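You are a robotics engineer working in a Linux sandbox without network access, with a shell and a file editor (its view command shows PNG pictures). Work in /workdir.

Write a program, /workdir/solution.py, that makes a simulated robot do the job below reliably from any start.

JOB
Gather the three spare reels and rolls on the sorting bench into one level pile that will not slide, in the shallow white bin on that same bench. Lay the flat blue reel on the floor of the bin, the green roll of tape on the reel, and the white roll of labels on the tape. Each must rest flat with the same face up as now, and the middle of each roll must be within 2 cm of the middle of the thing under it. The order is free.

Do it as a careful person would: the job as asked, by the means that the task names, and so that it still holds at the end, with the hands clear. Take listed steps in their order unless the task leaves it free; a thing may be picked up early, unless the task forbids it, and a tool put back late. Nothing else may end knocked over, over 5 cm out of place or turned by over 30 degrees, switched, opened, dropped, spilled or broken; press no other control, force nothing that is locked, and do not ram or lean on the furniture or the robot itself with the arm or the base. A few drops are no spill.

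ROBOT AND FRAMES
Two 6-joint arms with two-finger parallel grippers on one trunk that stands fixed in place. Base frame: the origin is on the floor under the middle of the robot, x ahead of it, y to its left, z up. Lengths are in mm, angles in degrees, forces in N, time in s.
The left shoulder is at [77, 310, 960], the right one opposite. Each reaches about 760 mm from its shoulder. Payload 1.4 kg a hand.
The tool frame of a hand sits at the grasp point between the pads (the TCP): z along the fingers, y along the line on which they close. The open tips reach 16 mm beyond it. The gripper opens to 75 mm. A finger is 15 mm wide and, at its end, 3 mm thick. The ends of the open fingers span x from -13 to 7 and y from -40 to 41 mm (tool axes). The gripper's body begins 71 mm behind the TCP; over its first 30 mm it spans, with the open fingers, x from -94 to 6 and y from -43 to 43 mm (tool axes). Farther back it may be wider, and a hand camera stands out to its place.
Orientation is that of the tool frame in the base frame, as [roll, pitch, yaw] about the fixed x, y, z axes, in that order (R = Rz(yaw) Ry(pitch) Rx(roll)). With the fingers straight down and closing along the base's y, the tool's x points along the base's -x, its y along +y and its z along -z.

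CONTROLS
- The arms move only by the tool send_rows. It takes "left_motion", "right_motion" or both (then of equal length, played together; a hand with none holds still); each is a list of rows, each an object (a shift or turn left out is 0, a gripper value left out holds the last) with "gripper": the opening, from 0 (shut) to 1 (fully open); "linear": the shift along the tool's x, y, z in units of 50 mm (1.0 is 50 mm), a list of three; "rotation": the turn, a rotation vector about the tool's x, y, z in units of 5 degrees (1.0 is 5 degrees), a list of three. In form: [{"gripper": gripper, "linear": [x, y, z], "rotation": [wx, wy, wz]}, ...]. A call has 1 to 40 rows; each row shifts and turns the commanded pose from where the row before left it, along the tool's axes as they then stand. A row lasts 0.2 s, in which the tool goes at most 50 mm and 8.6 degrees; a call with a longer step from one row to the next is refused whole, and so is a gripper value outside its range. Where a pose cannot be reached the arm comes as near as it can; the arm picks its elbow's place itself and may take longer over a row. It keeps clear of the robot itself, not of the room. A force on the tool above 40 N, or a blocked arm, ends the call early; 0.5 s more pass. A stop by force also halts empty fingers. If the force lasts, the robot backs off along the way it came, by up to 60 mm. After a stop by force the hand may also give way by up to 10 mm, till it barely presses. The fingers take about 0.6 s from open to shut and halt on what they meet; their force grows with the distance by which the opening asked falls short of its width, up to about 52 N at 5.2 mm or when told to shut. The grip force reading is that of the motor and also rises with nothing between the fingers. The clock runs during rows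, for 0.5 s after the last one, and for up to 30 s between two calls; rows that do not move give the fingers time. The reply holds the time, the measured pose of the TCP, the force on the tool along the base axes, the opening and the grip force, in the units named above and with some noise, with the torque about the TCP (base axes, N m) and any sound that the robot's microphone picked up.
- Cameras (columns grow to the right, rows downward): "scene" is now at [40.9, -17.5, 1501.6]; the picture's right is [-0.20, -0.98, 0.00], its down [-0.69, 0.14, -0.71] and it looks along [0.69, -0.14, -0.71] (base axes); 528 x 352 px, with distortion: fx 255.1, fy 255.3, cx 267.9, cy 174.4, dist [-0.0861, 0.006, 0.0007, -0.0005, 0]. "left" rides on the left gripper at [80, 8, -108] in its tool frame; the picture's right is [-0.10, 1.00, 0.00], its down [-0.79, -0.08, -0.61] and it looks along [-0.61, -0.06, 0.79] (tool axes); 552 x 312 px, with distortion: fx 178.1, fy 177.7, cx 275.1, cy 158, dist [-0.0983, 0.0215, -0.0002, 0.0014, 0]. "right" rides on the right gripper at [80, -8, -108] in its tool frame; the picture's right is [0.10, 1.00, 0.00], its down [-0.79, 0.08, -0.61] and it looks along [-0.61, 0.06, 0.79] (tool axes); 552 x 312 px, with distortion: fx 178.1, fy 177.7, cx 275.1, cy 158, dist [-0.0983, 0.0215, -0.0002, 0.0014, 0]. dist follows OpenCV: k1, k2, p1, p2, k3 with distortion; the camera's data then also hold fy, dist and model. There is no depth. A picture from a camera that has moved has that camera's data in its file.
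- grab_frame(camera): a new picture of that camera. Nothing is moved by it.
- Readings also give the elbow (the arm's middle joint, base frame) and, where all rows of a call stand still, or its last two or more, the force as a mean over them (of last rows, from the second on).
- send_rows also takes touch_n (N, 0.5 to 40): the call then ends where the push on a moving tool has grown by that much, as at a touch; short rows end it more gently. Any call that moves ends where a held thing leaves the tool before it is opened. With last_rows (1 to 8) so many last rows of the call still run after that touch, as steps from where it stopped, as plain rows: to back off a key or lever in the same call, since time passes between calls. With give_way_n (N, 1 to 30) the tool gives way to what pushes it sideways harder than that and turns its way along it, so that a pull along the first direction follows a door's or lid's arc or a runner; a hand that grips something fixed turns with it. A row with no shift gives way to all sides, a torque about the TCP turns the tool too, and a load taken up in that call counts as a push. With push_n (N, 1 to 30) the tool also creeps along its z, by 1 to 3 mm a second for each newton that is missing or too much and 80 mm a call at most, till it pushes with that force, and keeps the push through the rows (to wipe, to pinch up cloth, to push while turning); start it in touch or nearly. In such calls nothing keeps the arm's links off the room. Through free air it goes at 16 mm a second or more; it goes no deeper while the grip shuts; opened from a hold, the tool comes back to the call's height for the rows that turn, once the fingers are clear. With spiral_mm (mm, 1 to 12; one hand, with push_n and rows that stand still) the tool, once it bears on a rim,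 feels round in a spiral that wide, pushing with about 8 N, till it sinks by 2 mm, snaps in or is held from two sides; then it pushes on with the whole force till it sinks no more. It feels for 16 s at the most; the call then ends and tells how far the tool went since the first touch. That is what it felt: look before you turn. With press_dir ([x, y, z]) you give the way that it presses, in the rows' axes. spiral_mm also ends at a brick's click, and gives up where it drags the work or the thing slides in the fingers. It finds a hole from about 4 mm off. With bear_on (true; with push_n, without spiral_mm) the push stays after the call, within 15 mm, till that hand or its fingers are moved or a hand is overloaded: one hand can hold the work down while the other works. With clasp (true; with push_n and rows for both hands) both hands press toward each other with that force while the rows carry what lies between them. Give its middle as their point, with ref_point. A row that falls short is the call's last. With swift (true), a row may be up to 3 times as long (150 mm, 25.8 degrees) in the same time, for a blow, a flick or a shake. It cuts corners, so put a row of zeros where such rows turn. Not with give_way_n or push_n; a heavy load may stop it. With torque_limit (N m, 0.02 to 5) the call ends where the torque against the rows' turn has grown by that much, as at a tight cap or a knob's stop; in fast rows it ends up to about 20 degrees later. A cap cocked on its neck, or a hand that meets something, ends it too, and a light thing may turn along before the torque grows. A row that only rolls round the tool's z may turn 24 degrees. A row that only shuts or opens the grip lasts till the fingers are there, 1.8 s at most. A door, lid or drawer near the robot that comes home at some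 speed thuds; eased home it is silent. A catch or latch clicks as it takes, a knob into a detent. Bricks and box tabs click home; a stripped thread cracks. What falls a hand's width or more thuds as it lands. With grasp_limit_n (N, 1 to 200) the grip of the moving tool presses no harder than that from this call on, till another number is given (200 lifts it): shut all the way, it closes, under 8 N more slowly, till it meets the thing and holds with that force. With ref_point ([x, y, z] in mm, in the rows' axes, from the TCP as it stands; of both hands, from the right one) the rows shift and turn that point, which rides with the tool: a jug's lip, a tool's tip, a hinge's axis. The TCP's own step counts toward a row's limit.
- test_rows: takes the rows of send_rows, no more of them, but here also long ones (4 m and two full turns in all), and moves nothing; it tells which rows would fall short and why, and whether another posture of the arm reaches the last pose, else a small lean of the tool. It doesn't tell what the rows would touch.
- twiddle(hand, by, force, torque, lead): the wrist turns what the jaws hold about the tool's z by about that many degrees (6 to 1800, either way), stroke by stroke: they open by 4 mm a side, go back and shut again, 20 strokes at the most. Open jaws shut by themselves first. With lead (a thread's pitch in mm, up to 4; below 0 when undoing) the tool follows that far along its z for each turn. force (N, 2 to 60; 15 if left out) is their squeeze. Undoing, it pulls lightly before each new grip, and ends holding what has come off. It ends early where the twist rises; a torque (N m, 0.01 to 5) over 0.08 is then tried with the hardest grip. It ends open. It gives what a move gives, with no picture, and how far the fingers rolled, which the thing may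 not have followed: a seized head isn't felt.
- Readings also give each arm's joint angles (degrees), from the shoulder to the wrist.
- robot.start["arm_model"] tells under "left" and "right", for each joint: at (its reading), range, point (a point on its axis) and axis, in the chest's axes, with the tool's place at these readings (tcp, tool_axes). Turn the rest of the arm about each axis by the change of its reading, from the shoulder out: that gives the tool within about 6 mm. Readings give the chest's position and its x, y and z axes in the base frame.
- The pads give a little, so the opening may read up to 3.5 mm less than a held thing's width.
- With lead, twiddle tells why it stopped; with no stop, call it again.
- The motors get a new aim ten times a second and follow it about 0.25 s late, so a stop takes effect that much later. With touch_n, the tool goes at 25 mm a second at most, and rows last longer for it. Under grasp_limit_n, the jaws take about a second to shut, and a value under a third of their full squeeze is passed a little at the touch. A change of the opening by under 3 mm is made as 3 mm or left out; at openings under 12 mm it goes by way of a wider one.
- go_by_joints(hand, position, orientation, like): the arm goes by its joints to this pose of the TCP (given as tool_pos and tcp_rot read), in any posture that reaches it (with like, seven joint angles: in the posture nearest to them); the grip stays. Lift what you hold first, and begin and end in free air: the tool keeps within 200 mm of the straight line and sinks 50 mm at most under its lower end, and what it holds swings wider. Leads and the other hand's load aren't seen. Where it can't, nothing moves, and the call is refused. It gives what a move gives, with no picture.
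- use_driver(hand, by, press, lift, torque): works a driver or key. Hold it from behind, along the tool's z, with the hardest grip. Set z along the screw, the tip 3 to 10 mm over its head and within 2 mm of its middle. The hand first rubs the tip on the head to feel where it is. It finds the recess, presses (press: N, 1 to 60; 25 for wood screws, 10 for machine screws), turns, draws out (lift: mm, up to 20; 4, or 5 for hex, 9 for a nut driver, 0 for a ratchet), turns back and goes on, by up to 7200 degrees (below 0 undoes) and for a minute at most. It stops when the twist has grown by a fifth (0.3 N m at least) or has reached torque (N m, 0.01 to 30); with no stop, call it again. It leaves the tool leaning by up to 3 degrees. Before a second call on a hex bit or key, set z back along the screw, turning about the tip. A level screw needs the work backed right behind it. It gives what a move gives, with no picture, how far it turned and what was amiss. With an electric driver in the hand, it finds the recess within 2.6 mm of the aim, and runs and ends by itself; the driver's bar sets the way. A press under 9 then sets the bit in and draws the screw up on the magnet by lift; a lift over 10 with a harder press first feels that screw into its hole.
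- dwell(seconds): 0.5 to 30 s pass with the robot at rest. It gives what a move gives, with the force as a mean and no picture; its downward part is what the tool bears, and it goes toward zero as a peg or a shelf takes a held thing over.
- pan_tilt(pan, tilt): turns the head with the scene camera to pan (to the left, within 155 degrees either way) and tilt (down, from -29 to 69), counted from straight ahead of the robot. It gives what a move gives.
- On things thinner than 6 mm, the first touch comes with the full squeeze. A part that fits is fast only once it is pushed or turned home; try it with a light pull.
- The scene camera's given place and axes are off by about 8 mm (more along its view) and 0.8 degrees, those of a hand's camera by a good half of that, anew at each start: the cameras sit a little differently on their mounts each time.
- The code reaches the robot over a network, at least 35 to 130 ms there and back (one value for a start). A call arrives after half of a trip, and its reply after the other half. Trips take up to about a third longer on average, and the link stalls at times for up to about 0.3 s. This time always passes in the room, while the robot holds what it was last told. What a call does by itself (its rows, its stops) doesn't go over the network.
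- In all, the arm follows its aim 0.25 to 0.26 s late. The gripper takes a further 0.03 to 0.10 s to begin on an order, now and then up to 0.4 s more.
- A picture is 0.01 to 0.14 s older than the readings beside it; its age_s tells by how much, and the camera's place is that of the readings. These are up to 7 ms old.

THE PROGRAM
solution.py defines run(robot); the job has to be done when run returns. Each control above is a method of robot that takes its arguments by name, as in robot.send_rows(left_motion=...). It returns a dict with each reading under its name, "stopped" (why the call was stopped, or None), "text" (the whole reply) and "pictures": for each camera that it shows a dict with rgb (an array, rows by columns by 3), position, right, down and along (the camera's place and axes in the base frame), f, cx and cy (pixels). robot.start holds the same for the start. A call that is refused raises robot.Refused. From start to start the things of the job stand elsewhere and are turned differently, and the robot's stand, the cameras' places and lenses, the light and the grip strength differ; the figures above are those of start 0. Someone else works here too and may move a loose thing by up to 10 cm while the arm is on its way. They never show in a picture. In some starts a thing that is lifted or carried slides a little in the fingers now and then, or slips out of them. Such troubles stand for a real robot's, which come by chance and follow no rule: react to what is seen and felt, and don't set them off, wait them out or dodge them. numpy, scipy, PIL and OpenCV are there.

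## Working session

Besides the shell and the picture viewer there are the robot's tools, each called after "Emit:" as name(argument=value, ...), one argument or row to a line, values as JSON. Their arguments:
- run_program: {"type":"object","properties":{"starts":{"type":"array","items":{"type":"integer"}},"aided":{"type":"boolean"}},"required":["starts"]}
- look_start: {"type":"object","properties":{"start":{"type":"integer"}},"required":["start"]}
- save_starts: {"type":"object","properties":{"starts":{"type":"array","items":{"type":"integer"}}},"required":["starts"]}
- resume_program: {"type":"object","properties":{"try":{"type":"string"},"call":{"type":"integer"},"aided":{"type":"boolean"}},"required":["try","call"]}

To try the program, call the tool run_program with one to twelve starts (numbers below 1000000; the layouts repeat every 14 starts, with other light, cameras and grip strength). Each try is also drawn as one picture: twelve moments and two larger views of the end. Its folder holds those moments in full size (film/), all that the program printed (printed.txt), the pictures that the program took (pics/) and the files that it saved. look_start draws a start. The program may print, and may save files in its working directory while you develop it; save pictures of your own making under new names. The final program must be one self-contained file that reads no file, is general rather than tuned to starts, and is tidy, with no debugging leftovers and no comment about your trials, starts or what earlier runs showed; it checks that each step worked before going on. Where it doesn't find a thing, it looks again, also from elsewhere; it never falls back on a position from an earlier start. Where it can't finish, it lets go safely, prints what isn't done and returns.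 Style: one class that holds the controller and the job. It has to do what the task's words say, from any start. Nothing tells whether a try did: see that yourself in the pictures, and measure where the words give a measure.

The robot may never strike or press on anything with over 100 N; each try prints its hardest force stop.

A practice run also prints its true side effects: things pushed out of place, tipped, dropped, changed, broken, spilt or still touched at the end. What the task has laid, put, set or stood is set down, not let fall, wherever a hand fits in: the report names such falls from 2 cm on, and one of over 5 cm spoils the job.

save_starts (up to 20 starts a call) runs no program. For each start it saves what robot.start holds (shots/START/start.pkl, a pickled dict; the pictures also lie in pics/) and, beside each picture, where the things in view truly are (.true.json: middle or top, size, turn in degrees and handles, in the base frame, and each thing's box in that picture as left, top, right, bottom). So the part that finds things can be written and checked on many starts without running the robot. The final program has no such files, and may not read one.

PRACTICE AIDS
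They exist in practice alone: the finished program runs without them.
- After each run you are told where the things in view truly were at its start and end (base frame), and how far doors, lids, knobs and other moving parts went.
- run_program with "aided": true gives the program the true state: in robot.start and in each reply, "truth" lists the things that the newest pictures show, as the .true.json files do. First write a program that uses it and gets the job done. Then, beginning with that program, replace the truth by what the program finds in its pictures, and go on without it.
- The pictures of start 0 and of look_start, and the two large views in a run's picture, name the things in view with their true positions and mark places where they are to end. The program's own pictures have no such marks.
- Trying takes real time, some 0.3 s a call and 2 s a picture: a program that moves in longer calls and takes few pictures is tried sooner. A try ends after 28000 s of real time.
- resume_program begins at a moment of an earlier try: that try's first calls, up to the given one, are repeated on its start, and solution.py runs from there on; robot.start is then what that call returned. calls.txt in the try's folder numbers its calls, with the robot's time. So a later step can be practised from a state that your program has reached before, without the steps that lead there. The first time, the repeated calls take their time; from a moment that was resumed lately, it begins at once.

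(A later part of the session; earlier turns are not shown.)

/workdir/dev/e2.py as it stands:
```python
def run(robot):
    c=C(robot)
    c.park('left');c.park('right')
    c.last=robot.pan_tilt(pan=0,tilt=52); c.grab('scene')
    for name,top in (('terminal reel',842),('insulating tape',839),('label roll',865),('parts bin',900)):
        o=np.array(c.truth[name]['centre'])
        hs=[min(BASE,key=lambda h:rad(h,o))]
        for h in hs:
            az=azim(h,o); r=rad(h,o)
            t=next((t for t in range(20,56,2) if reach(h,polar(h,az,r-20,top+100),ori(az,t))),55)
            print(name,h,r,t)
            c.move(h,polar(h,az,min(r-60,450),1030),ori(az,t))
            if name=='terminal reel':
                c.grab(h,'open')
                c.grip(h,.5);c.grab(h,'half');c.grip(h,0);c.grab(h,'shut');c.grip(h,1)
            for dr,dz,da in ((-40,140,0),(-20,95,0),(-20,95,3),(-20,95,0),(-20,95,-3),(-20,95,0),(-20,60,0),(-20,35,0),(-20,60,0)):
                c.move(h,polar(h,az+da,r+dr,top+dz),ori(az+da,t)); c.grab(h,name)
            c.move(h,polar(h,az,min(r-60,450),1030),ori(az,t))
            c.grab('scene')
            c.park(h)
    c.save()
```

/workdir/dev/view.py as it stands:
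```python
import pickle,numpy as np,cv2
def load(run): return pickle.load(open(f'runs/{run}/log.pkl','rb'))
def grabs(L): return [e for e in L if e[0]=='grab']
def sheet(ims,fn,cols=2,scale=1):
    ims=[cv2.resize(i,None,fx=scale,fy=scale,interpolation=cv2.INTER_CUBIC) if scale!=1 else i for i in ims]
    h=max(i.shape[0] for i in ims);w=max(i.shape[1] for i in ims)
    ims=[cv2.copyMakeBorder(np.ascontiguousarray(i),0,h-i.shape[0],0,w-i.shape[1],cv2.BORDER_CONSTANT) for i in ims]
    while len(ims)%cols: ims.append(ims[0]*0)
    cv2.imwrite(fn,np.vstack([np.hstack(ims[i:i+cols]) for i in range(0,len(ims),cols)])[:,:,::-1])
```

View /tmp/h.png

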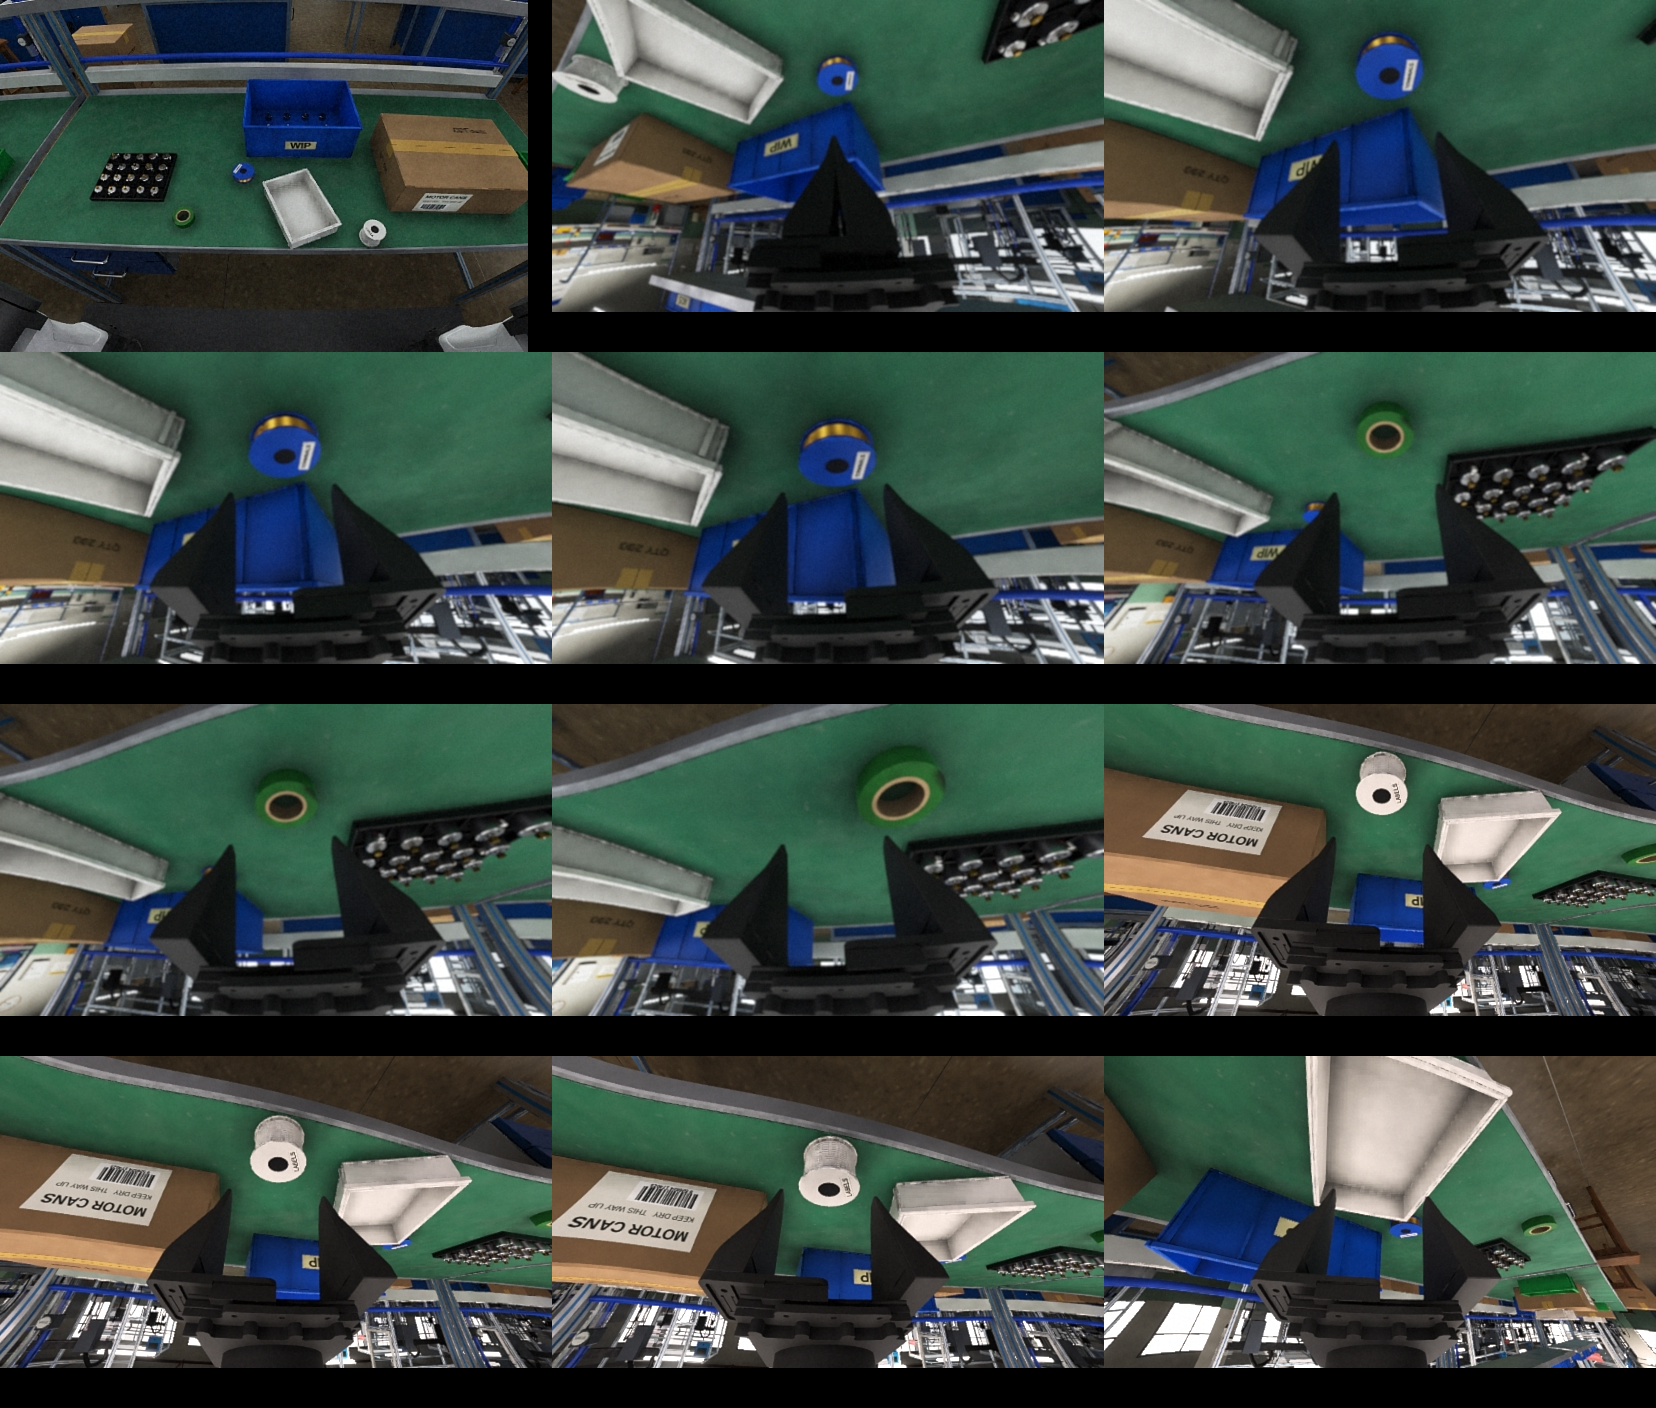

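```bash
cd /workdir; python3 - <<'E'
import sys; sys.path.insert(0,'dev')
from view import *
T=[]
for run in ('004_start0','004_start10','004_start3'):
    G=grabs(load(run))
    im=lambda i:G[i][2]['pictures'][G[i][1]]['rgb']
    for i in (11,21,31): T.append(im(i)[30:170,210:350])
sheet(T,'/tmp/h.png',3,3.4)
E
```

```text
(no output)
```

View /tmp/h.png

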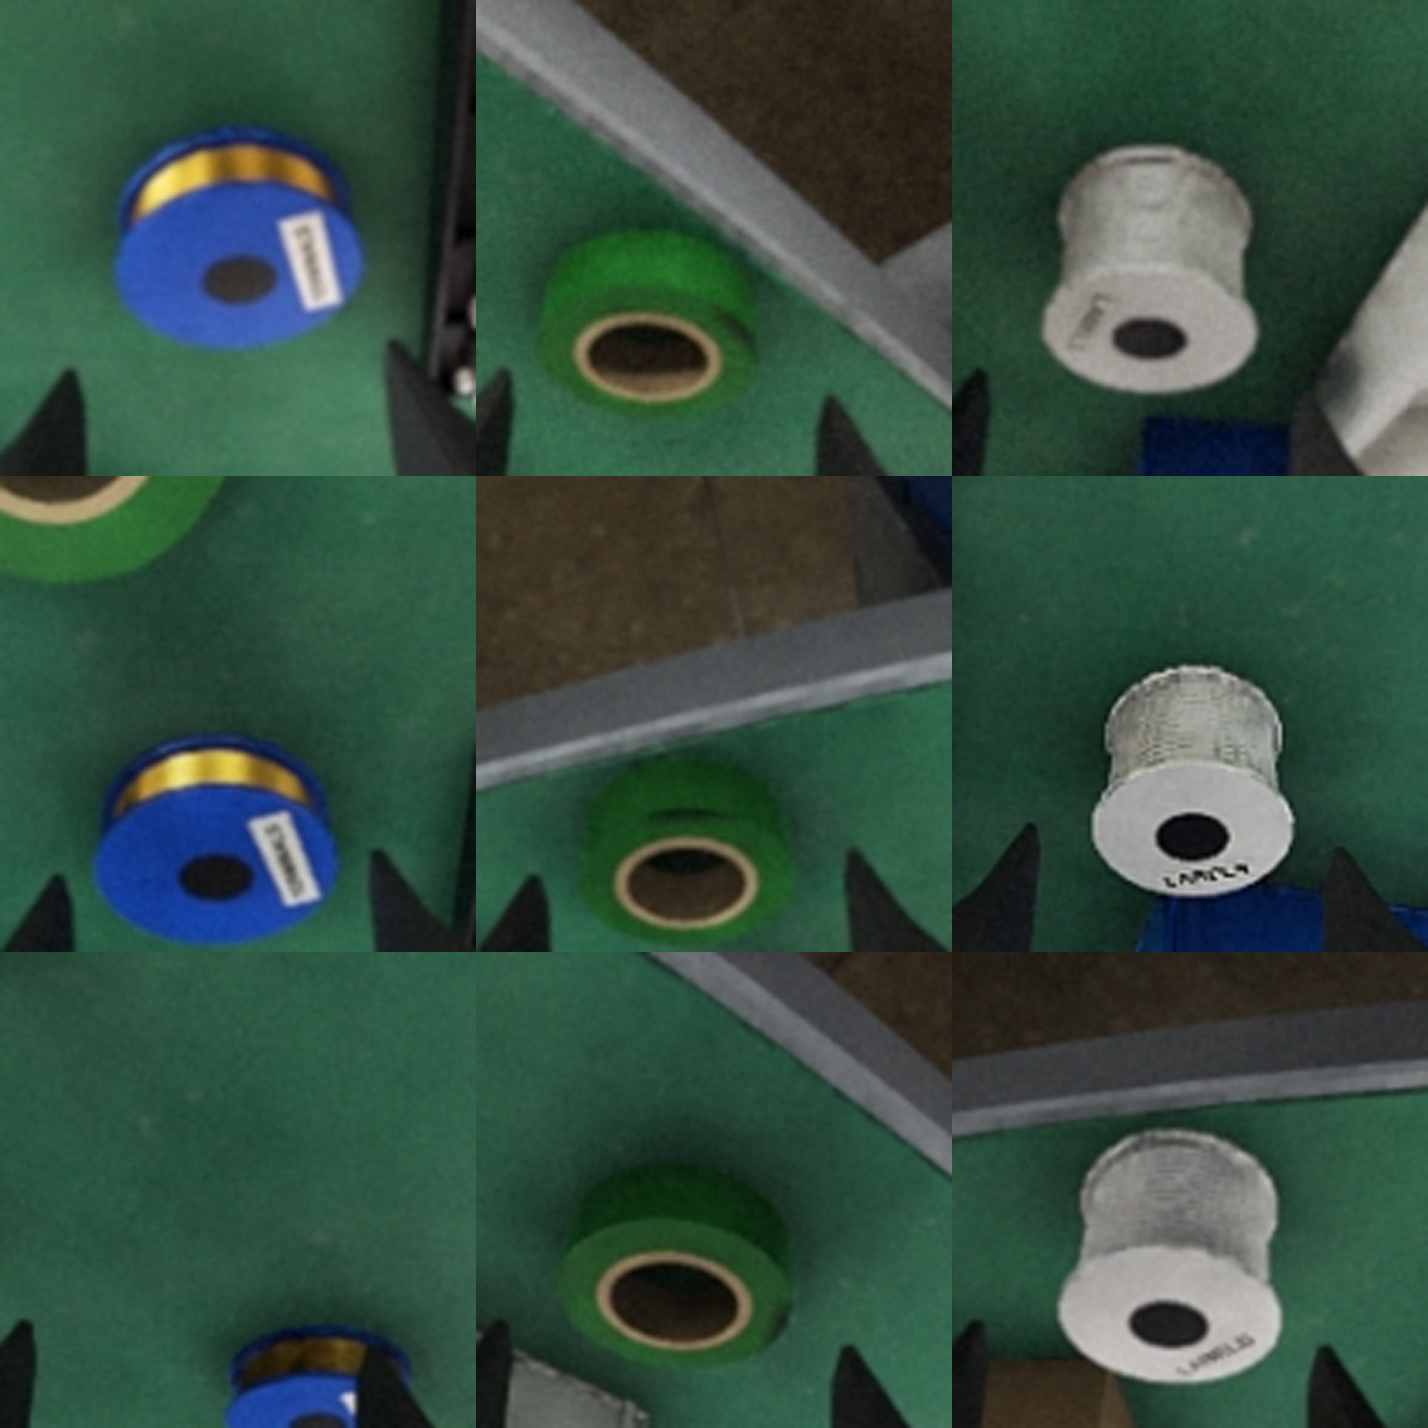

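```bash
cd /workdir; cat > dev/vis0.py <<'E'
import numpy as np, cv2
from types import SimpleNamespace as NS
from scipy.spatial.transform import Rotation as Ro
UP=np.array([0,0,1.])
def make_view(p,shift=0):
    rgb=p['rgb'].astype(np.float32)
    soft=cv2.GaussianBlur(rgb,(0,0),0.8)
    lg=np.log(soft+10); u=lg[...,0]-lg[...,1]; v=lg[...,2]-lg[...,1]
    m=(u<-.35)&(v<-.08)&(v>-.6)&(v>u+.1)
    mat=np.median(soft[m],0) if m.sum()>500 else np.array([45,105,75.])
    l0=np.log(mat+10)
    return NS(rgb=rgb,soft=soft,u=u-(l0[0]-l0[1]),v=v-(l0[2]-l0[1]),l=lg[...,1]-l0[1],mat=mat,origin=np.array(p['position'])+shift,axes=np.array([p['right'],p['down'],p['along']]),f=np.array([p['f'],p['fy']]),c=np.array([p['cx'],p['cy']]),dist=np.array(p['dist']))
def project(V,P):
    q=(np.asarray(P)-V.origin)@V.axes.T
    z=np.maximum(q[...,2],1e-3); x=q[...,0]/z;y=q[...,1]/z; r2=np.minimum(x*x+y*y,6)
    k1,k2,p1,p2,k3=V.dist; k=1+r2*(k1+r2*(k2+r2*k3))
    return np.stack([x*k+2*p1*x*y+p2*(r2+2*x*x),y*k+p1*(r2+2*y*y)+2*p2*x*y],-1)*V.f+V.c
def sample(im,uv):
    uv=np.asarray(uv,np.float32); sh=uv.shape[:-1]; uv=uv.reshape(-1,sh[-1],2)
    o=cv2.remap(im,uv[...,0],uv[...,1],cv2.INTER_LINEAR,borderMode=cv2.BORDER_REPLICATE)
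    return o.reshape(sh+im.shape[2:])
def basis(n):
    a=np.cross([0,1,0],n);a/=np.linalg.norm(a);return a,np.cross(n,a)
def ring(c,n,r,d,ang):
    a,b=basis(n); return c-np.multiply.outer(d,n)+(r*np.cos(ang))[...,None]*a+(r*np.sin(ang))[...,None]*b
def rectify(V,im,c,n,half=50,res=.25):
    a,b=basis(n); g=np.arange(-half,half+.01,res)
    return sample(im,project(V,c+g[:,None,None]*a+g[None,:,None]*b))
E
python3 - <<'E'
import sys; sys.path.insert(0,'/workdir/dev')
from view import *; from vis0 import *
np.set_printoptions(precision=2,suppress=True,linewidth=200)
# mount
for run in ('004_start0','004_start3'):
  for h in ('left','right'):
    M=[]
    for g in grabs(load(run)):
        if g[1]==h:
            p=g[2]['pictures'][h]; R=Ro.from_euler('xyz',g[3][h+'_tcp_rot'],degrees=True).as_matrix()
            M.append(np.r_[R.T@(p['position']-np.array(g[3][h+'_tool_pos'])),100*R.T@p['along'],100*R.T@p['right']])
    print(h,np.mean(M,0),np.std(M,0))
for s in range(14):
    d=pickle.load(open(f'shots/{s}/start.pkl','rb'))
    print(s,[ (make_view(p).mat, np.round(np.log((make_view(p).mat+10)[[0,2]]/(make_view(p).mat+10)[1]),2)) for p in d['pictures'].values()])
T=[]
for s in range(0,14,2):
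    d=pickle.load(open(f'shots/{s}/start.pkl','rb'))
    T.append(d['pictures']['left']['rgb'][120:200,200:360]);T.append(d['pictures']['right']['rgb'][120:200,192:352])
T=[np.clip(t*2.0,0,255).astype(np.uint8) for t in T]
sheet(T[:8],'/tmp/h.png',2,4)
E
```

```text
left [  79.18    7.89 -108.02  -61.     -6.06   79.01   -9.69   99.53    0.15] [0.15 0.26 0.25 0.07 0.07 0.05 0.08 0.01 0.07]
right [  80.82   -7.81 -107.28  -60.95    5.87   79.06    9.81   99.52    0.18] [0.37 0.47 0.45 0.16 0.11 0.13 0.07 0.01 0.1 ]
left nan nan
right [  80.43   -8.55 -106.87  -60.95    6.06   79.04    9.84   99.51   -0.04] [0.38 0.24 0.38 0.14 0.08 0.11 0.07 0.01 0.06]
0 [(array([ 61.14, 107.99,  76.32], dtype=float32), array([-0.51, -0.31], dtype=float32)), (array([50.07, 94.89, 68.29], dtype=float32), array([-0.56, -0.29], dtype=float32)), (array([ 64.09, 116.51,  84.83], dtype=float32), array([-0.54, -0.29], dtype=float32))]
1 [(array([44.91, 89.45, 63.4 ], dtype=float32), array([-0.59, -0.3 ], dtype=float32)), (array([46.98, 91.26, 64.05], dtype=float32), array([-0.57, -0.31], dtype=float32)), (array([ 57.65, 114.09,  78.56], dtype=float32), array([-0.61, -0.34], dtype=float32))]
2 [(array([42.33, 86.43, 71.05], dtype=float32), array([-0.61, -0.17], dtype=float32)), (array([ 53.91, 107.47,  89.08], dtype=float32), array([-0.61, -0.17], dtype=float32)), (array([50.63, 96.02, 77.55], dtype=float32), array([-0.56, -0.19], dtype=float32))]
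3 [(array([44.26, 88.01, 66.75], dtype=float32), array([-0.59, -0.24], dtype=float32)), (array([47.7 , 90.24, 69.06], dtype=float32), array([-0.55, -0.24], dtype=float32)), (array([ 61.25, 121.49,  94.58], dtype=float32), array([-0.61, -0.23], dtype=float32))]
4 [(array([ 54.8 , 109.22,  85.76], dtype=float32), array([-0.61, -0.22], dtype=float32)), (array([ 61.31, 123.91,  96.06], dtype=float32), array([-0.63, -0.23], dtype=float32)), (array([ 69.  , 135.82, 105.14], dtype=float32), array([-0.61, -0.24], dtype=float32))]
5 [(array([35.27, 73.83, 55.43], dtype=float32), array([-0.62, -0.25], dtype=float32)), (array([ 57.88, 107.28,  77.11], dtype=float32), array([-0.55, -0.3 ], dtype=float32)), (array([ 51.55, 103.03,  76.69], dtype=float32), array([-0.61, -0.27], dtype=float32))]
6 [(array([ 57.7 , 103.66,  70.83], dtype=float32), array([-0.52, -0.34], dtype=float32)), (array([ 57.58, 103.74,  77.48], dtype=float32), array([-0.52, -0.26], dtype=float32)), (array([ 62.1 , 112.88,  85.14], dtype=float32), array([-0.53, -0.26], dtype=float32))]
7 [(array([44.53, 90.32, 65.29], dtype=float32), array([-0.61, -0.29], dtype=float32)), (array([44.58, 88.3 , 61.41], dtype=float32), array([-0.59, -0.32], dtype=float32)), (array([ 51.06, 101.6 ,  73.8 ], dtype=float32), array([-0.6 , -0.29], dtype=float32))]
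8 [(array([44.23, 91.9 , 69.7 ], dtype=float32), array([-0.63, -0.25], dtype=float32)), (array([ 46.54, 106.13,  83.24], dtype=float32), array([-0.72, -0.22], dtype=float32)), (array([ 53.51, 105.12,  76.56], dtype=float32), array([-0.59, -0.29], dtype=float32))]
9 [(array([ 62.65, 116.2 ,  90.8 ], dtype=float32), array([-0.55, -0.22], dtype=float32)), (array([ 70.28, 122.67,  96.56], dtype=float32), array([-0.5 , -0.22], dtype=float32)), (array([ 78.75, 142.09, 111.49], dtype=float32), array([-0.54, -0.22], dtype=float32))]
10 [(array([43.88, 93.94, 69.57], dtype=float32), array([-0.66, -0.27], dtype=float32)), (array([37.99, 80.75, 59.32], dtype=float32), array([-0.64, -0.27], dtype=float32)), (array([ 55.13, 111.27,  83.78], dtype=float32), array([-0.62, -0.26], dtype=float32))]
11 [(array([43.22, 86.96, 65.19], dtype=float32), array([-0.6 , -0.25], dtype=float32)), (array([41.34, 84.96, 64.19], dtype=float32), array([-0.62, -0.25], dtype=float32)), (array([ 59.15, 117.84,  86.51], dtype=float32), array([-0.61, -0.28], dtype=float32))]
12 [(array([41.94, 83.39, 60.9 ], dtype=float32), array([-0.59, -0.28], dtype=float32)), (array([49.25, 95.56, 71.79], dtype=float32), array([-0.58, -0.26], dtype=float32)), (array([44.56, 90.28, 65.67], dtype=float32), array([-0.61, -0.28], dtype=float32))]
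13 [(array([35.88, 68.94, 51.09], dtype=float32), array([-0.54, -0.26], dtype=float32)), (array([ 51.48, 102.06,  76.84], dtype=float32), array([-0.6 , -0.26], dtype=float32)), (array([ 54.95, 114.77,  88.26], dtype=float32), array([-0.65, -0.24], dtype=float32))]
numpy/_core/fromnumeric.py:3860: RuntimeWarning: Mean of empty slice.
  return _methods._mean(a, axis=axis, dtype=dtype,
numpy/_core/_methods.py:144: RuntimeWarning: invalid value encountered in scalar divide
  ret = ret.dtype.type(ret / rcount)
numpy/_core/_methods.py:222: RuntimeWarning: Degrees of freedom <= 0 for slice
  ret = _var(a, axis=axis, dtype=dtype, out=out, ddof=ddof,
numpy/_core/_methods.py:180: RuntimeWarning: invalid value encountered in divide
  arrmean = um.true_divide(arrmean, div, out=arrmean,
numpy/_core/_methods.py:214: RuntimeWarning: invalid value encountered in scalar divide
  ret = ret.dtype.type(ret / rcount)
```

View /tmp/h.png

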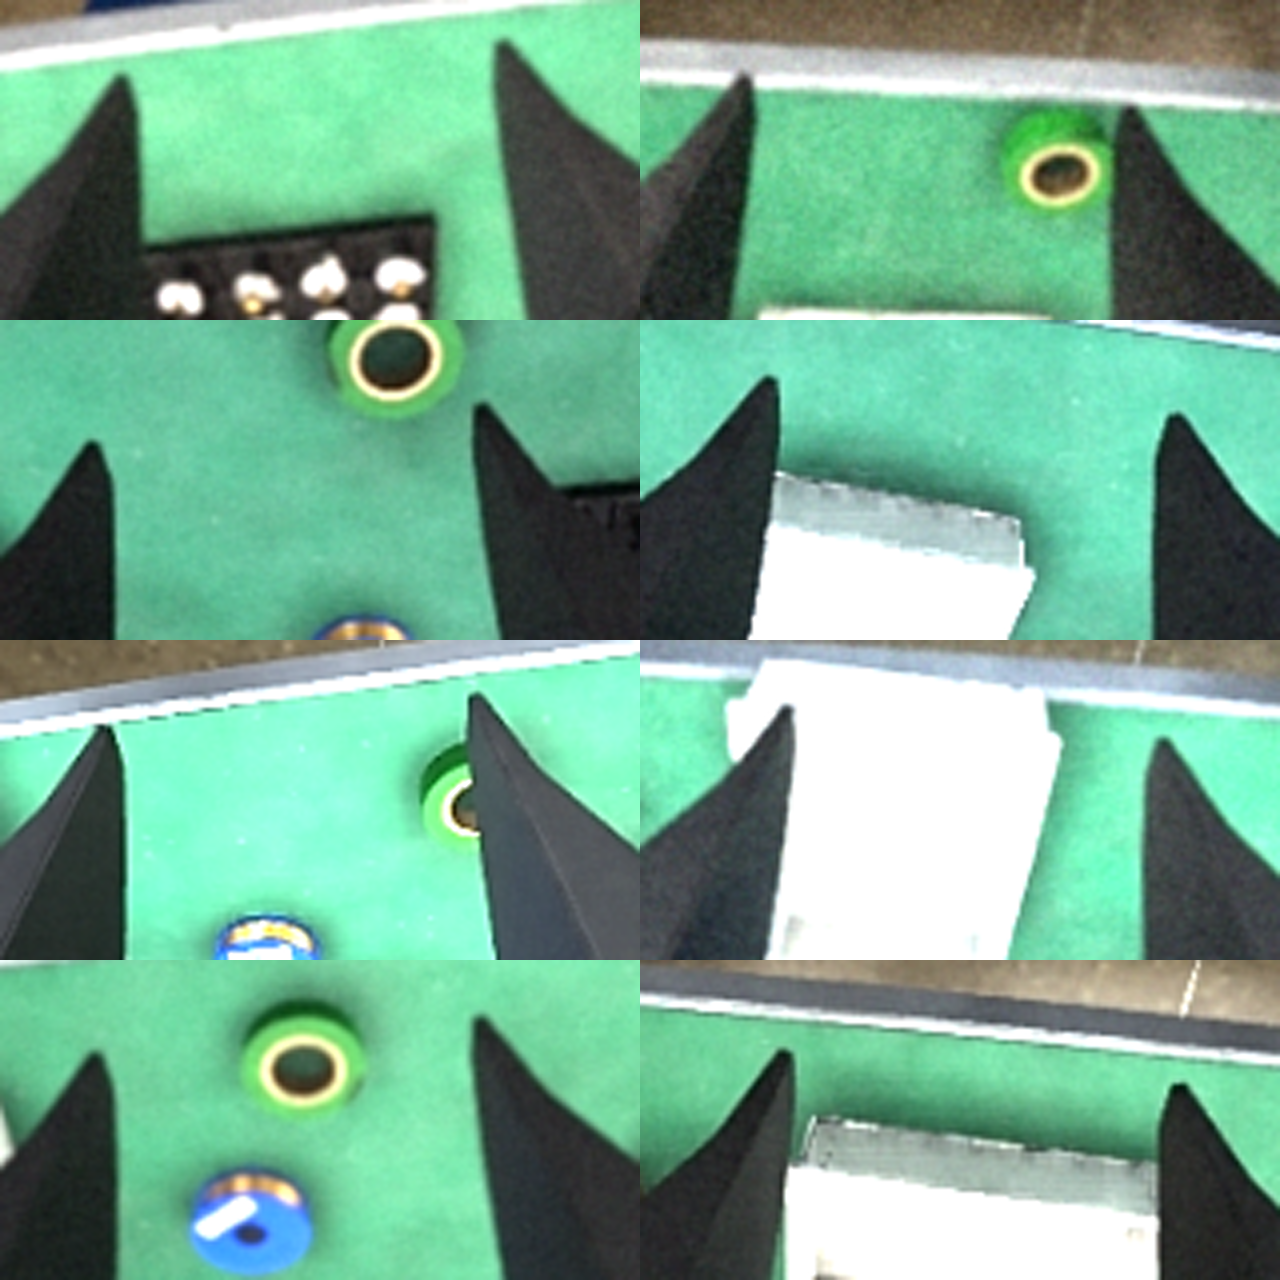

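```bash
cd /workdir; cat >> dev/vis0.py <<'E'
def ramp(x,a,b): return np.clip((x-a)/(b-a),0,1).astype(np.float32)
def classes(V):
    u,v,l=V.u,V.v,V.l
    grey=ramp(u,.2,.4)*ramp(np.abs(v-.26),.42,.25)
    V.m=dict(blue=ramp(v,.5,.8),lime=ramp(v,-.15,-.35)*ramp(u,.45,.25),
        white=grey*ramp(l,-.3,.15)*ramp(u-v,.72,.55),cream=ramp(u,.25,.55)*ramp(v,.25,.05)*ramp(l,-.45,-.05),
        dark=ramp(l,-.35,-.7))
    V.m['hub']=np.maximum(V.m['dark']*ramp(v,.95,.6),0)
    return V
# radius, depth below top, which side, class inside (+) or outside (-)
TH={'reel':dict(r=35,h=22,name='terminal reel',edges=[(35,0,'far','blue',1),(35,1.5,'near','blue',1),(35,22,'near','blue',1),(10,0,'all','blue',-1)],rings=[(0,6,'hub',1),(14,30,'blue',1.3),(41,46,'blue',-1)]),
    'tape':dict(r=31,h=19,name='insulating tape',edges=[(31,0,'far','lime',1),(31,19,'near','lime',1),(19,0,'all','lime',-1),(16,0,'all','cream',-1)],rings=[(0,11,'hub',1),(22,29,'lime',1.3),(38,43,'lime',-1)]),
    'label':dict(r=30,h=45,name='label roll',edges=[(30,0,'far','white',1),(30,45,'near','white',1),(10,0,'all','white',-1)],rings=[(0,6,'hub',1),(14,26,'white',1.3),(36,41,'white',-1)])}
def find(V,kind,z,centre,half,res=2.):
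    T=TH[kind]; hx,hy=np.broadcast_to(half,2)
    gx=np.arange(-hx-48,hx+48.1,res)+centre[0]; gy=np.arange(-hy-48,hy+48.1,res)+centre[1]
    P=np.stack([*np.meshgrid(gx,gy,indexing='ij'),np.full((len(gx),len(gy)),z)],-1); uv=project(V,P)
    k=np.arange(-24,25)*res; rr=np.hypot(k[:,None],k[None]); S=1
    for r0,r1,cl,w in T['rings']:
        K=((rr>=r0)&(rr<=r1)).astype(np.float32); m=cv2.filter2D(sample(V.m[cl],uv),-1,K/K.sum())
        S=S*(np.clip(m*w,0,1) if w>0 else 1-m)
    S=S[24:-24,24:-24]; i=np.unravel_index(S.argmax(),S.shape)
    return P[24:-24,24:-24][i],S[i]
def edges(V,uv,nrm,w,cl):
    t=np.arange(-w-2,w+2.01,.5); tg=nrm[:,::-1]*[1,-1]
    G=uv[:,None]+t[None,:,None]*nrm[:,None]
    col=sum(sample(V.rgb,G+k*tg[:,None]) for k in (-1,0,1))/3
    m=sample(V.m[cl],G)
    g=np.linalg.norm(col[:,4:]-col[:,:-4],axis=-1); g=(g[:,:-2]+2*g[:,1:-1]+g[:,2:])/4   # idx j <-> t[j+3]
    cc=np.clip(m[:,:-8]-m[:,8:],0,1); tt=t[4:-4]
    peak=(g[:,1:-1]>=g[:,:-2])&(g[:,1:-1]>=g[:,2:])
    s=np.sqrt(g[:,1:-1])*cc*peak*np.exp(-.5*(tt/w)**2)
    j=s.argmax(1); i=np.arange(len(uv)); a,b,c=g[i,j],g[i,j+1],g[i,j+2]
    off=tt[j]+.5*np.clip(.5*(a-c)/np.minimum(a-2*b+c,-1e-6),-.5,.5)
    H,W=V.u.shape; ins=(uv[:,0]>3)&(uv[:,0]<W-4)&(uv[:,1]>3)&(uv[:,1]<H-4)
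    return off,(s[i,j]>0)*(cc[i,j]>.3)*(b>8)*ins
def outline(V,kind,c,n,E=None):
    a,b=basis(n); d=V.origin-c; a0=np.arctan2(d@b,d@a); out=[]
    for k,(r,dep,side,cl,sg) in enumerate(E or TH[kind]['edges']):
        lim=np.arccos(min(r/max(np.hypot(d@a,d@b),1),.9))
        ang=a0+{'all':np.linspace(0,2*np.pi,24,endpoint=False),'near':np.linspace(-lim+.15,lim-.15,16),'far':np.linspace(lim,2*np.pi-lim,30)}[side]
        out+=[(r,dep,x,sg,k) for x in ang]
    return np.array(out)
def fit(V,kind,c,n=UP,sn=6,sz=15,E=None,full=False):
    E=E or TH[kind]['edges']; x=np.zeros(5); c0=np.array(c,float); a,b=basis(n)
    def pose(x): m=n+np.radians(x[3])*a+np.radians(x[4])*b; return c0+x[:3],m/np.linalg.norm(m)
    sc=V.f[0]/np.linalg.norm(c0-V.origin); prior=1/np.array([30,30,sz,sn,sn])
    for w in (max(3,7*sc),max(2.5,4*sc),2.5,2,2):
        O=outline(V,kind,*pose(x),E); r,dep,ang,sg,k=O.T
        pr=lambda x,da=0:project(V,ring(*pose(x),r,dep,ang+da))
        uv=pr(x); tg=pr(x,.01)-uv; nr=tg[:,::-1]*[1,-1]; nr/=np.linalg.norm(nr,axis=1)[:,None]
        nr*=(np.sign(np.sum(nr*(project(V,ring(*pose(x),r+.5,dep,ang))-uv),1))*sg)[:,None]
        off=np.zeros(len(O));ok=np.zeros(len(O))
        for i,e in enumerate(E):
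            m=k==i; off[m],ok[m]=edges(V,uv[m],nr[m],w,e[3])
        tgt=uv+off[:,None]*nr
        J=np.stack([np.sum((pr(x+d*.1)-uv)*nr,1)/.1 for d in np.eye(5)],1); dx=np.zeros(5)
        for it in range(6):
            res=off-J@dx; s=max(.5,w/2*.7**it); W=ok/(1+(res/s)**2)**2/.7**2
            A=J.T@(J*W[:,None])+np.diag(prior**2); dx=np.linalg.solve(A,J.T@(W*off)-prior**2*x)
        x=x+dx
    res=off-J@dx; good=(ok>0)&(np.abs(res)<.9)
    o=NS(c=pose(x)[0],n=pose(x)[1],q=good.mean(),rms=np.sqrt(np.mean(res[good]**2)) if good.any() else 9,cov=np.linalg.inv(A))
    if full: o.O,o.res,o.good,o.tgt,o.uv,o.ok=O,res,good,tgt,pr(x),ok
    return o
def draw(V,o,S=4,half=60):
    cx,cy=o.uv.mean(0).astype(int); im=cv2.copyMakeBorder(V.rgb.astype(np.uint8),200,200,200,200,cv2.BORDER_CONSTANT)[cy+200-half:cy+200+half,cx+200-half:cx+200+half]
    im=cv2.resize(im,None,fx=S,fy=S,interpolation=cv2.INTER_CUBIC)
    for p,g in zip(o.uv,o.good): cv2.circle(im,tuple(((p-[cx-half,cy-half]+.5)*S-.5).round().astype(int).tolist()),1,(255,255,0) if g else (255,0,0),-1)
    return im
E
cat > dev/t1.py <<'E'
import sys; sys.path.insert(0,'/workdir/dev')
from view import *; from vis0 import *
np.set_printoptions(precision=1,suppress=True,linewidth=200)
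T=[];RES={}
for run in ('004_start0','004_start3','004_start5','004_start10'):
    G=grabs(load(run))
    for i,g in enumerate(G):
        for kind,t in TH.items():
            if g[5]==t['name'] or i==0:
                V=classes(make_view(g[2]['pictures'][g[1]])); tr=np.array(g[4][t['name']]['centre']);tr[2]=820+t['h']
                c,s=find(V,kind,tr[2],tr if i else (600,0),60 if i else (300,600))
                o=fit(V,kind,c,full=True,sn=6 if i else 1,sz=15 if i else 5)
                if i==0 or run[-1]in'0' and run[-2]=='t':
                    tp=np.array(g[3][g[1]+'_tool_pos']) if i else tr
                    print(run,i,g[1],kind,'s %.2f q %.2f rms %.2f'%(s,o.q,o.rms),'err',o.c-tr,'n',np.degrees(o.n[:2]),'sd',np.sqrt(np.diag(o.cov)),'rel',tr-tp)
                if i%10==1: T.append(draw(V,o,3.5,50))
                if i and o.q>.5:
                    for k in range(len(t['edges'])):
                        m=(o.O[:,4]==k)&(o.ok>0)
                        if m.any(): RES.setdefault((kind,k),[]).append((np.median(o.res[m]),o.good[o.O[:,4]==k].mean()))
for k,v in RES.items(): print(k,np.round(np.mean(v,0)*100),np.round(np.std(v,0)*100))
sheet(T,'/tmp/h.png',3)
E
python3 dev/t1.py
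```

```text
004_start0 0 scene reel s 0.57 q 0.58 rms 0.28 err [12.  22.1  0.6] n [-0.  -0.1] sd [4.2 1.7 4.7 0.9 1. ] rel [0. 0. 0.]
004_start0 0 scene tape s 0.61 q 0.38 rms 0.21 err [ 7.5 13.9  0.7] n [ 0.  -0.1] sd [2.7 0.5 4.4 1.  1. ] rel [0. 0. 0.]
004_start0 0 scene label s 0.47 q 0.27 rms 0.27 err [ 68.1 630.7  -0.2] n [0.  0.1] sd [5.4 3.  4.9 1.  1. ] rel [0. 0. 0.]
004_start0 4 left reel s 0.99 q 0.86 rms 0.20 err [ -8.    3.5 -11.8] n [4.3 0. ] sd [0.8 0.3 1.3 0.9 1.1] rel [  41.9   -8.5 -144.4]
004_start0 5 left reel s 0.99 q 0.90 rms 0.27 err [ -4.6   3.  -10.8] n [ 3.9 -0. ] sd [0.5 0.2 0.8 0.7 0.9] rel [ 19.8  -2.7 -97. ]
004_start0 6 left reel s 0.99 q 0.91 rms 0.25 err [ -3.8   4.4 -10.7] n [3.9 0.1] sd [0.5 0.2 0.8 0.6 0.8] rel [ 15.4 -25.6 -91.6]
004_start0 7 left reel s 0.99 q 0.88 rms 0.23 err [ -4.1   2.9 -10.8] n [ 3.9 -0.2] sd [0.5 0.2 0.8 0.7 0.9] rel [ 20.4  -6.  -91.5]
004_start0 8 left reel s 1.00 q 0.93 rms 0.32 err [ -4.4   6.1 -11.3] n [ 3.9 -0.6] sd [0.5 0.2 0.8 0.6 0.9] rel [ 25.1  26.9 -92. ]
004_start0 9 left reel s 0.99 q 0.90 rms 0.26 err [ -4.    4.4 -10.6] n [ 4.  -0.6] sd [0.5 0.2 0.8 0.6 0.9] rel [ 20.1  -2.7 -94.5]
004_start0 10 left reel s 0.96 q 0.95 rms 0.30 err [ -1.    5.6 -11.3] n [3.7 0. ] sd [0.5 0.2 0.7 0.5 0.7] rel [ 22.   -3.6 -56.4]
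004_start0 11 left reel s 0.93 q 0.94 rms 0.35 err [ -0.7   5.  -11.7] n [ 3.7 -0.2] sd [0.5 0.2 0.6 0.5 0.6] rel [ 15.7  -1.8 -43.7]
004_start0 12 left reel s 0.97 q 0.92 rms 0.28 err [ -0.8   5.2 -11.7] n [3.5 0.4] sd [0.5 0.2 0.6 0.5 0.7] rel [ 22.7  -3.2 -51.2]
004_start0 14 right tape s 0.99 q 0.73 rms 0.28 err [  5.8 -17.   -5.1] n [1.4 1.2] sd [0.7 0.5 1.4 1.4 1.4] rel [  30.4   24.7 -143.5]
004_start0 15 right tape s 1.00 q 0.73 rms 0.36 err [  6.4 -14.   -2.2] n [0.2 1.3] sd [0.5 0.4 0.9 1.2 1.2] rel [ 17.   11.9 -96.1]
004_start0 16 right tape s 0.99 q 0.66 rms 0.34 err [  6.1 -12.2  -2.9] n [0.2 3. ] sd [0.6 0.4 0.9 1.  1.2] rel [ 28.7  -3.6 -93.5]
004_start0 17 right tape s 1.00 q 0.69 rms 0.39 err [  7.8 -14.2  -2.6] n [0.4 0.2] sd [0.6 0.4 0.9 1.2 1.2] rel [ 18.6   9.3 -92.6]
004_start0 18 right tape s 0.99 q 0.71 rms 0.44 err [  5.6 -14.2  -2.3] n [0.4 1.8] sd [0.5 0.5 1.  1.2 1.2] rel [  2.3  30.4 -92.2]
004_start0 19 right tape s 0.99 q 0.71 rms 0.38 err [  5.8 -13.   -2.1] n [1.7 1. ] sd [0.6 0.4 1.  1.2 1.1] rel [ 13.6  15.4 -92.5]
004_start0 20 right tape s 0.98 q 0.76 rms 0.42 err [  7.2 -11.   -3.5] n [0.2 1.5] sd [0.5 0.4 0.8 1.  1. ] rel [ 14.7   9.7 -70. ]
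004_start0 21 right tape s 0.90 q 0.64 rms 0.43 err [ 7.6 -9.8 -2. ] n [1.7 1.8] sd [0.6 0.5 0.7 0.7 0.8] rel [ 17.   11.9 -33.5]
004_start0 22 right tape s 0.95 q 0.65 rms 0.38 err [  8.7 -10.1  -3. ] n [0.3 2.2] sd [0.6 0.4 0.7 0.8 0.9] rel [ 18.1  13.7 -46.7]
004_start0 24 right label s 0.79 q 1.00 rms 0.15 err [-19.9 -13.  -20.5] n [5.  1.6] sd [0.7 0.2 1.1 0.8 0.7] rel [  42.2   -1.8 -137.5]
004_start0 25 right label s 0.79 q 1.00 rms 0.19 err [ -2.7 -11.3  -4.7] n [2.6 1.4] sd [0.6 0.2 0.7 0.7 0.7] rel [  17.9    0.1 -103.4]
004_start0 26 right label s 0.79 q 1.00 rms 0.18 err [-1.7 -8.5 -4.2] n [2.5 2. ] sd [0.6 0.2 0.6 0.6 0.6] rel [ 20.8 -21.9 -95.8]
004_start0 27 right label s 0.79 q 1.00 rms 0.20 err [ -1.8 -10.7  -4.4] n [2.5 1.6] sd [0.6 0.2 0.7 0.7 0.6] rel [ 21.1  -3.  -91.5]
004_start0 28 right label s 0.78 q 1.00 rms 0.17 err [-2.8 -9.1 -5.5] n [2.3 1.2] sd [0.6 0.2 0.7 0.6 0.6] rel [ 19.   27.9 -95.5]
004_start0 29 right label s 0.78 q 1.00 rms 0.20 err [-2.5 -8.8 -4.6] n [2.3 1.7] sd [0.6 0.2 0.7 0.6 0.6] rel [ 19.3   4.  -95.2]
004_start0 30 right label s 0.80 q 1.00 rms 0.25 err [ 1.8 -5.8 -2.9] n [2.  1.4] sd [0.6 0.3 0.5 0.6 0.6] rel [ 21.6   1.2 -51.4]
004_start0 31 right label s 0.78 q 1.00 rms 0.25 err [ 2.2 -6.7 -4.8] n [2.2 1.7] sd [0.5 0.2 0.4 0.6 0.6] rel [ 19.5  -0.2 -36.3]
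004_start0 32 right label s 0.80 q 1.00 rms 0.25 err [ 0.7 -7.2 -4.6] n [2.4 1.9] sd [0.5 0.2 0.5 0.6 0.6] rel [ 21.    0.1 -53.9]
004_start3 0 scene reel s 0.48 q 0.67 rms 0.16 err [7.3 7.2 2.9] n [-0.2 -0.2] sd [3.  0.4 4.  0.9 0.9] rel [0. 0. 0.]
004_start3 0 scene tape s 0.58 q 0.71 rms 0.16 err [4.  6.5 2.7] n [-0.2 -0.1] sd [2.4 0.7 3.7 0.9 0.9] rel [0. 0. 0.]
004_start3 0 scene label s 0.53 q 1.00 rms 0.10 err [-1.4  5.6  1.7] n [-0.3 -0.4] sd [2.  2.2 3.3 0.8 0.8] rel [0. 0. 0.]
004_start5 0 scene reel s 0.49 q 0.43 rms 0.29 err [-12.8 -13.2  -1.5] n [ 0.3 -0.1] sd [3.8 0.8 4.7 0.9 1. ] rel [0. 0. 0.]
004_start5 0 scene tape s 0.83 q 0.47 rms 0.37 err [-11.2 -12.7  -0.3] n [-0.1  0.1] sd [2.4 1.6 4.3 1.  1. ] rel [0. 0. 0.]
004_start5 0 scene label s 0.64 q 1.00 rms 0.10 err [-14.1 -12.5  -2.7] n [0.  0.1] sd [1.8 1.7 3.6 0.8 0.8] rel [0. 0. 0.]
004_start10 0 scene reel s 0.76 q 0.63 rms 0.21 err [-1.7 -0.2 -1.7] n [0.3 0. ] sd [3.1 1.7 4.4 0.9 0.9] rel [0. 0. 0.]
004_start10 0 scene tape s 0.89 q 0.48 rms 0.40 err [-2.  -1.9 -0.9] n [ 0.  -0.1] sd [2.2 1.7 4.2 1.  1. ] rel [0. 0. 0.]
004_start10 0 scene label s 0.66 q 1.00 rms 0.10 err [ 2.8 -0.9 -2.5] n [-0.   0.2] sd [3.  1.5 3.9 0.9 0.9] rel [0. 0. 0.]
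('reel', 0) [-3. 91.] [3. 7.]
('reel', 1) [-4. 80.] [8. 7.]
('reel', 2) [-7. 92.] [15. 12.]
('reel', 3) [-40.  97.] [15.  6.]
('tape', 0) [-8. 91.] [6. 9.]
('tape', 1) [-11.  94.] [10.  7.]
('tape', 2) [-137.   12.] [13. 12.]
('tape', 3) [-43.  86.] [19. 15.]
('label', 0) [ -2. 100.] [2. 0.]
('label', 1) [ -4. 100.] [5. 1.]
('label', 2) [-47.  94.] [21. 12.]
```

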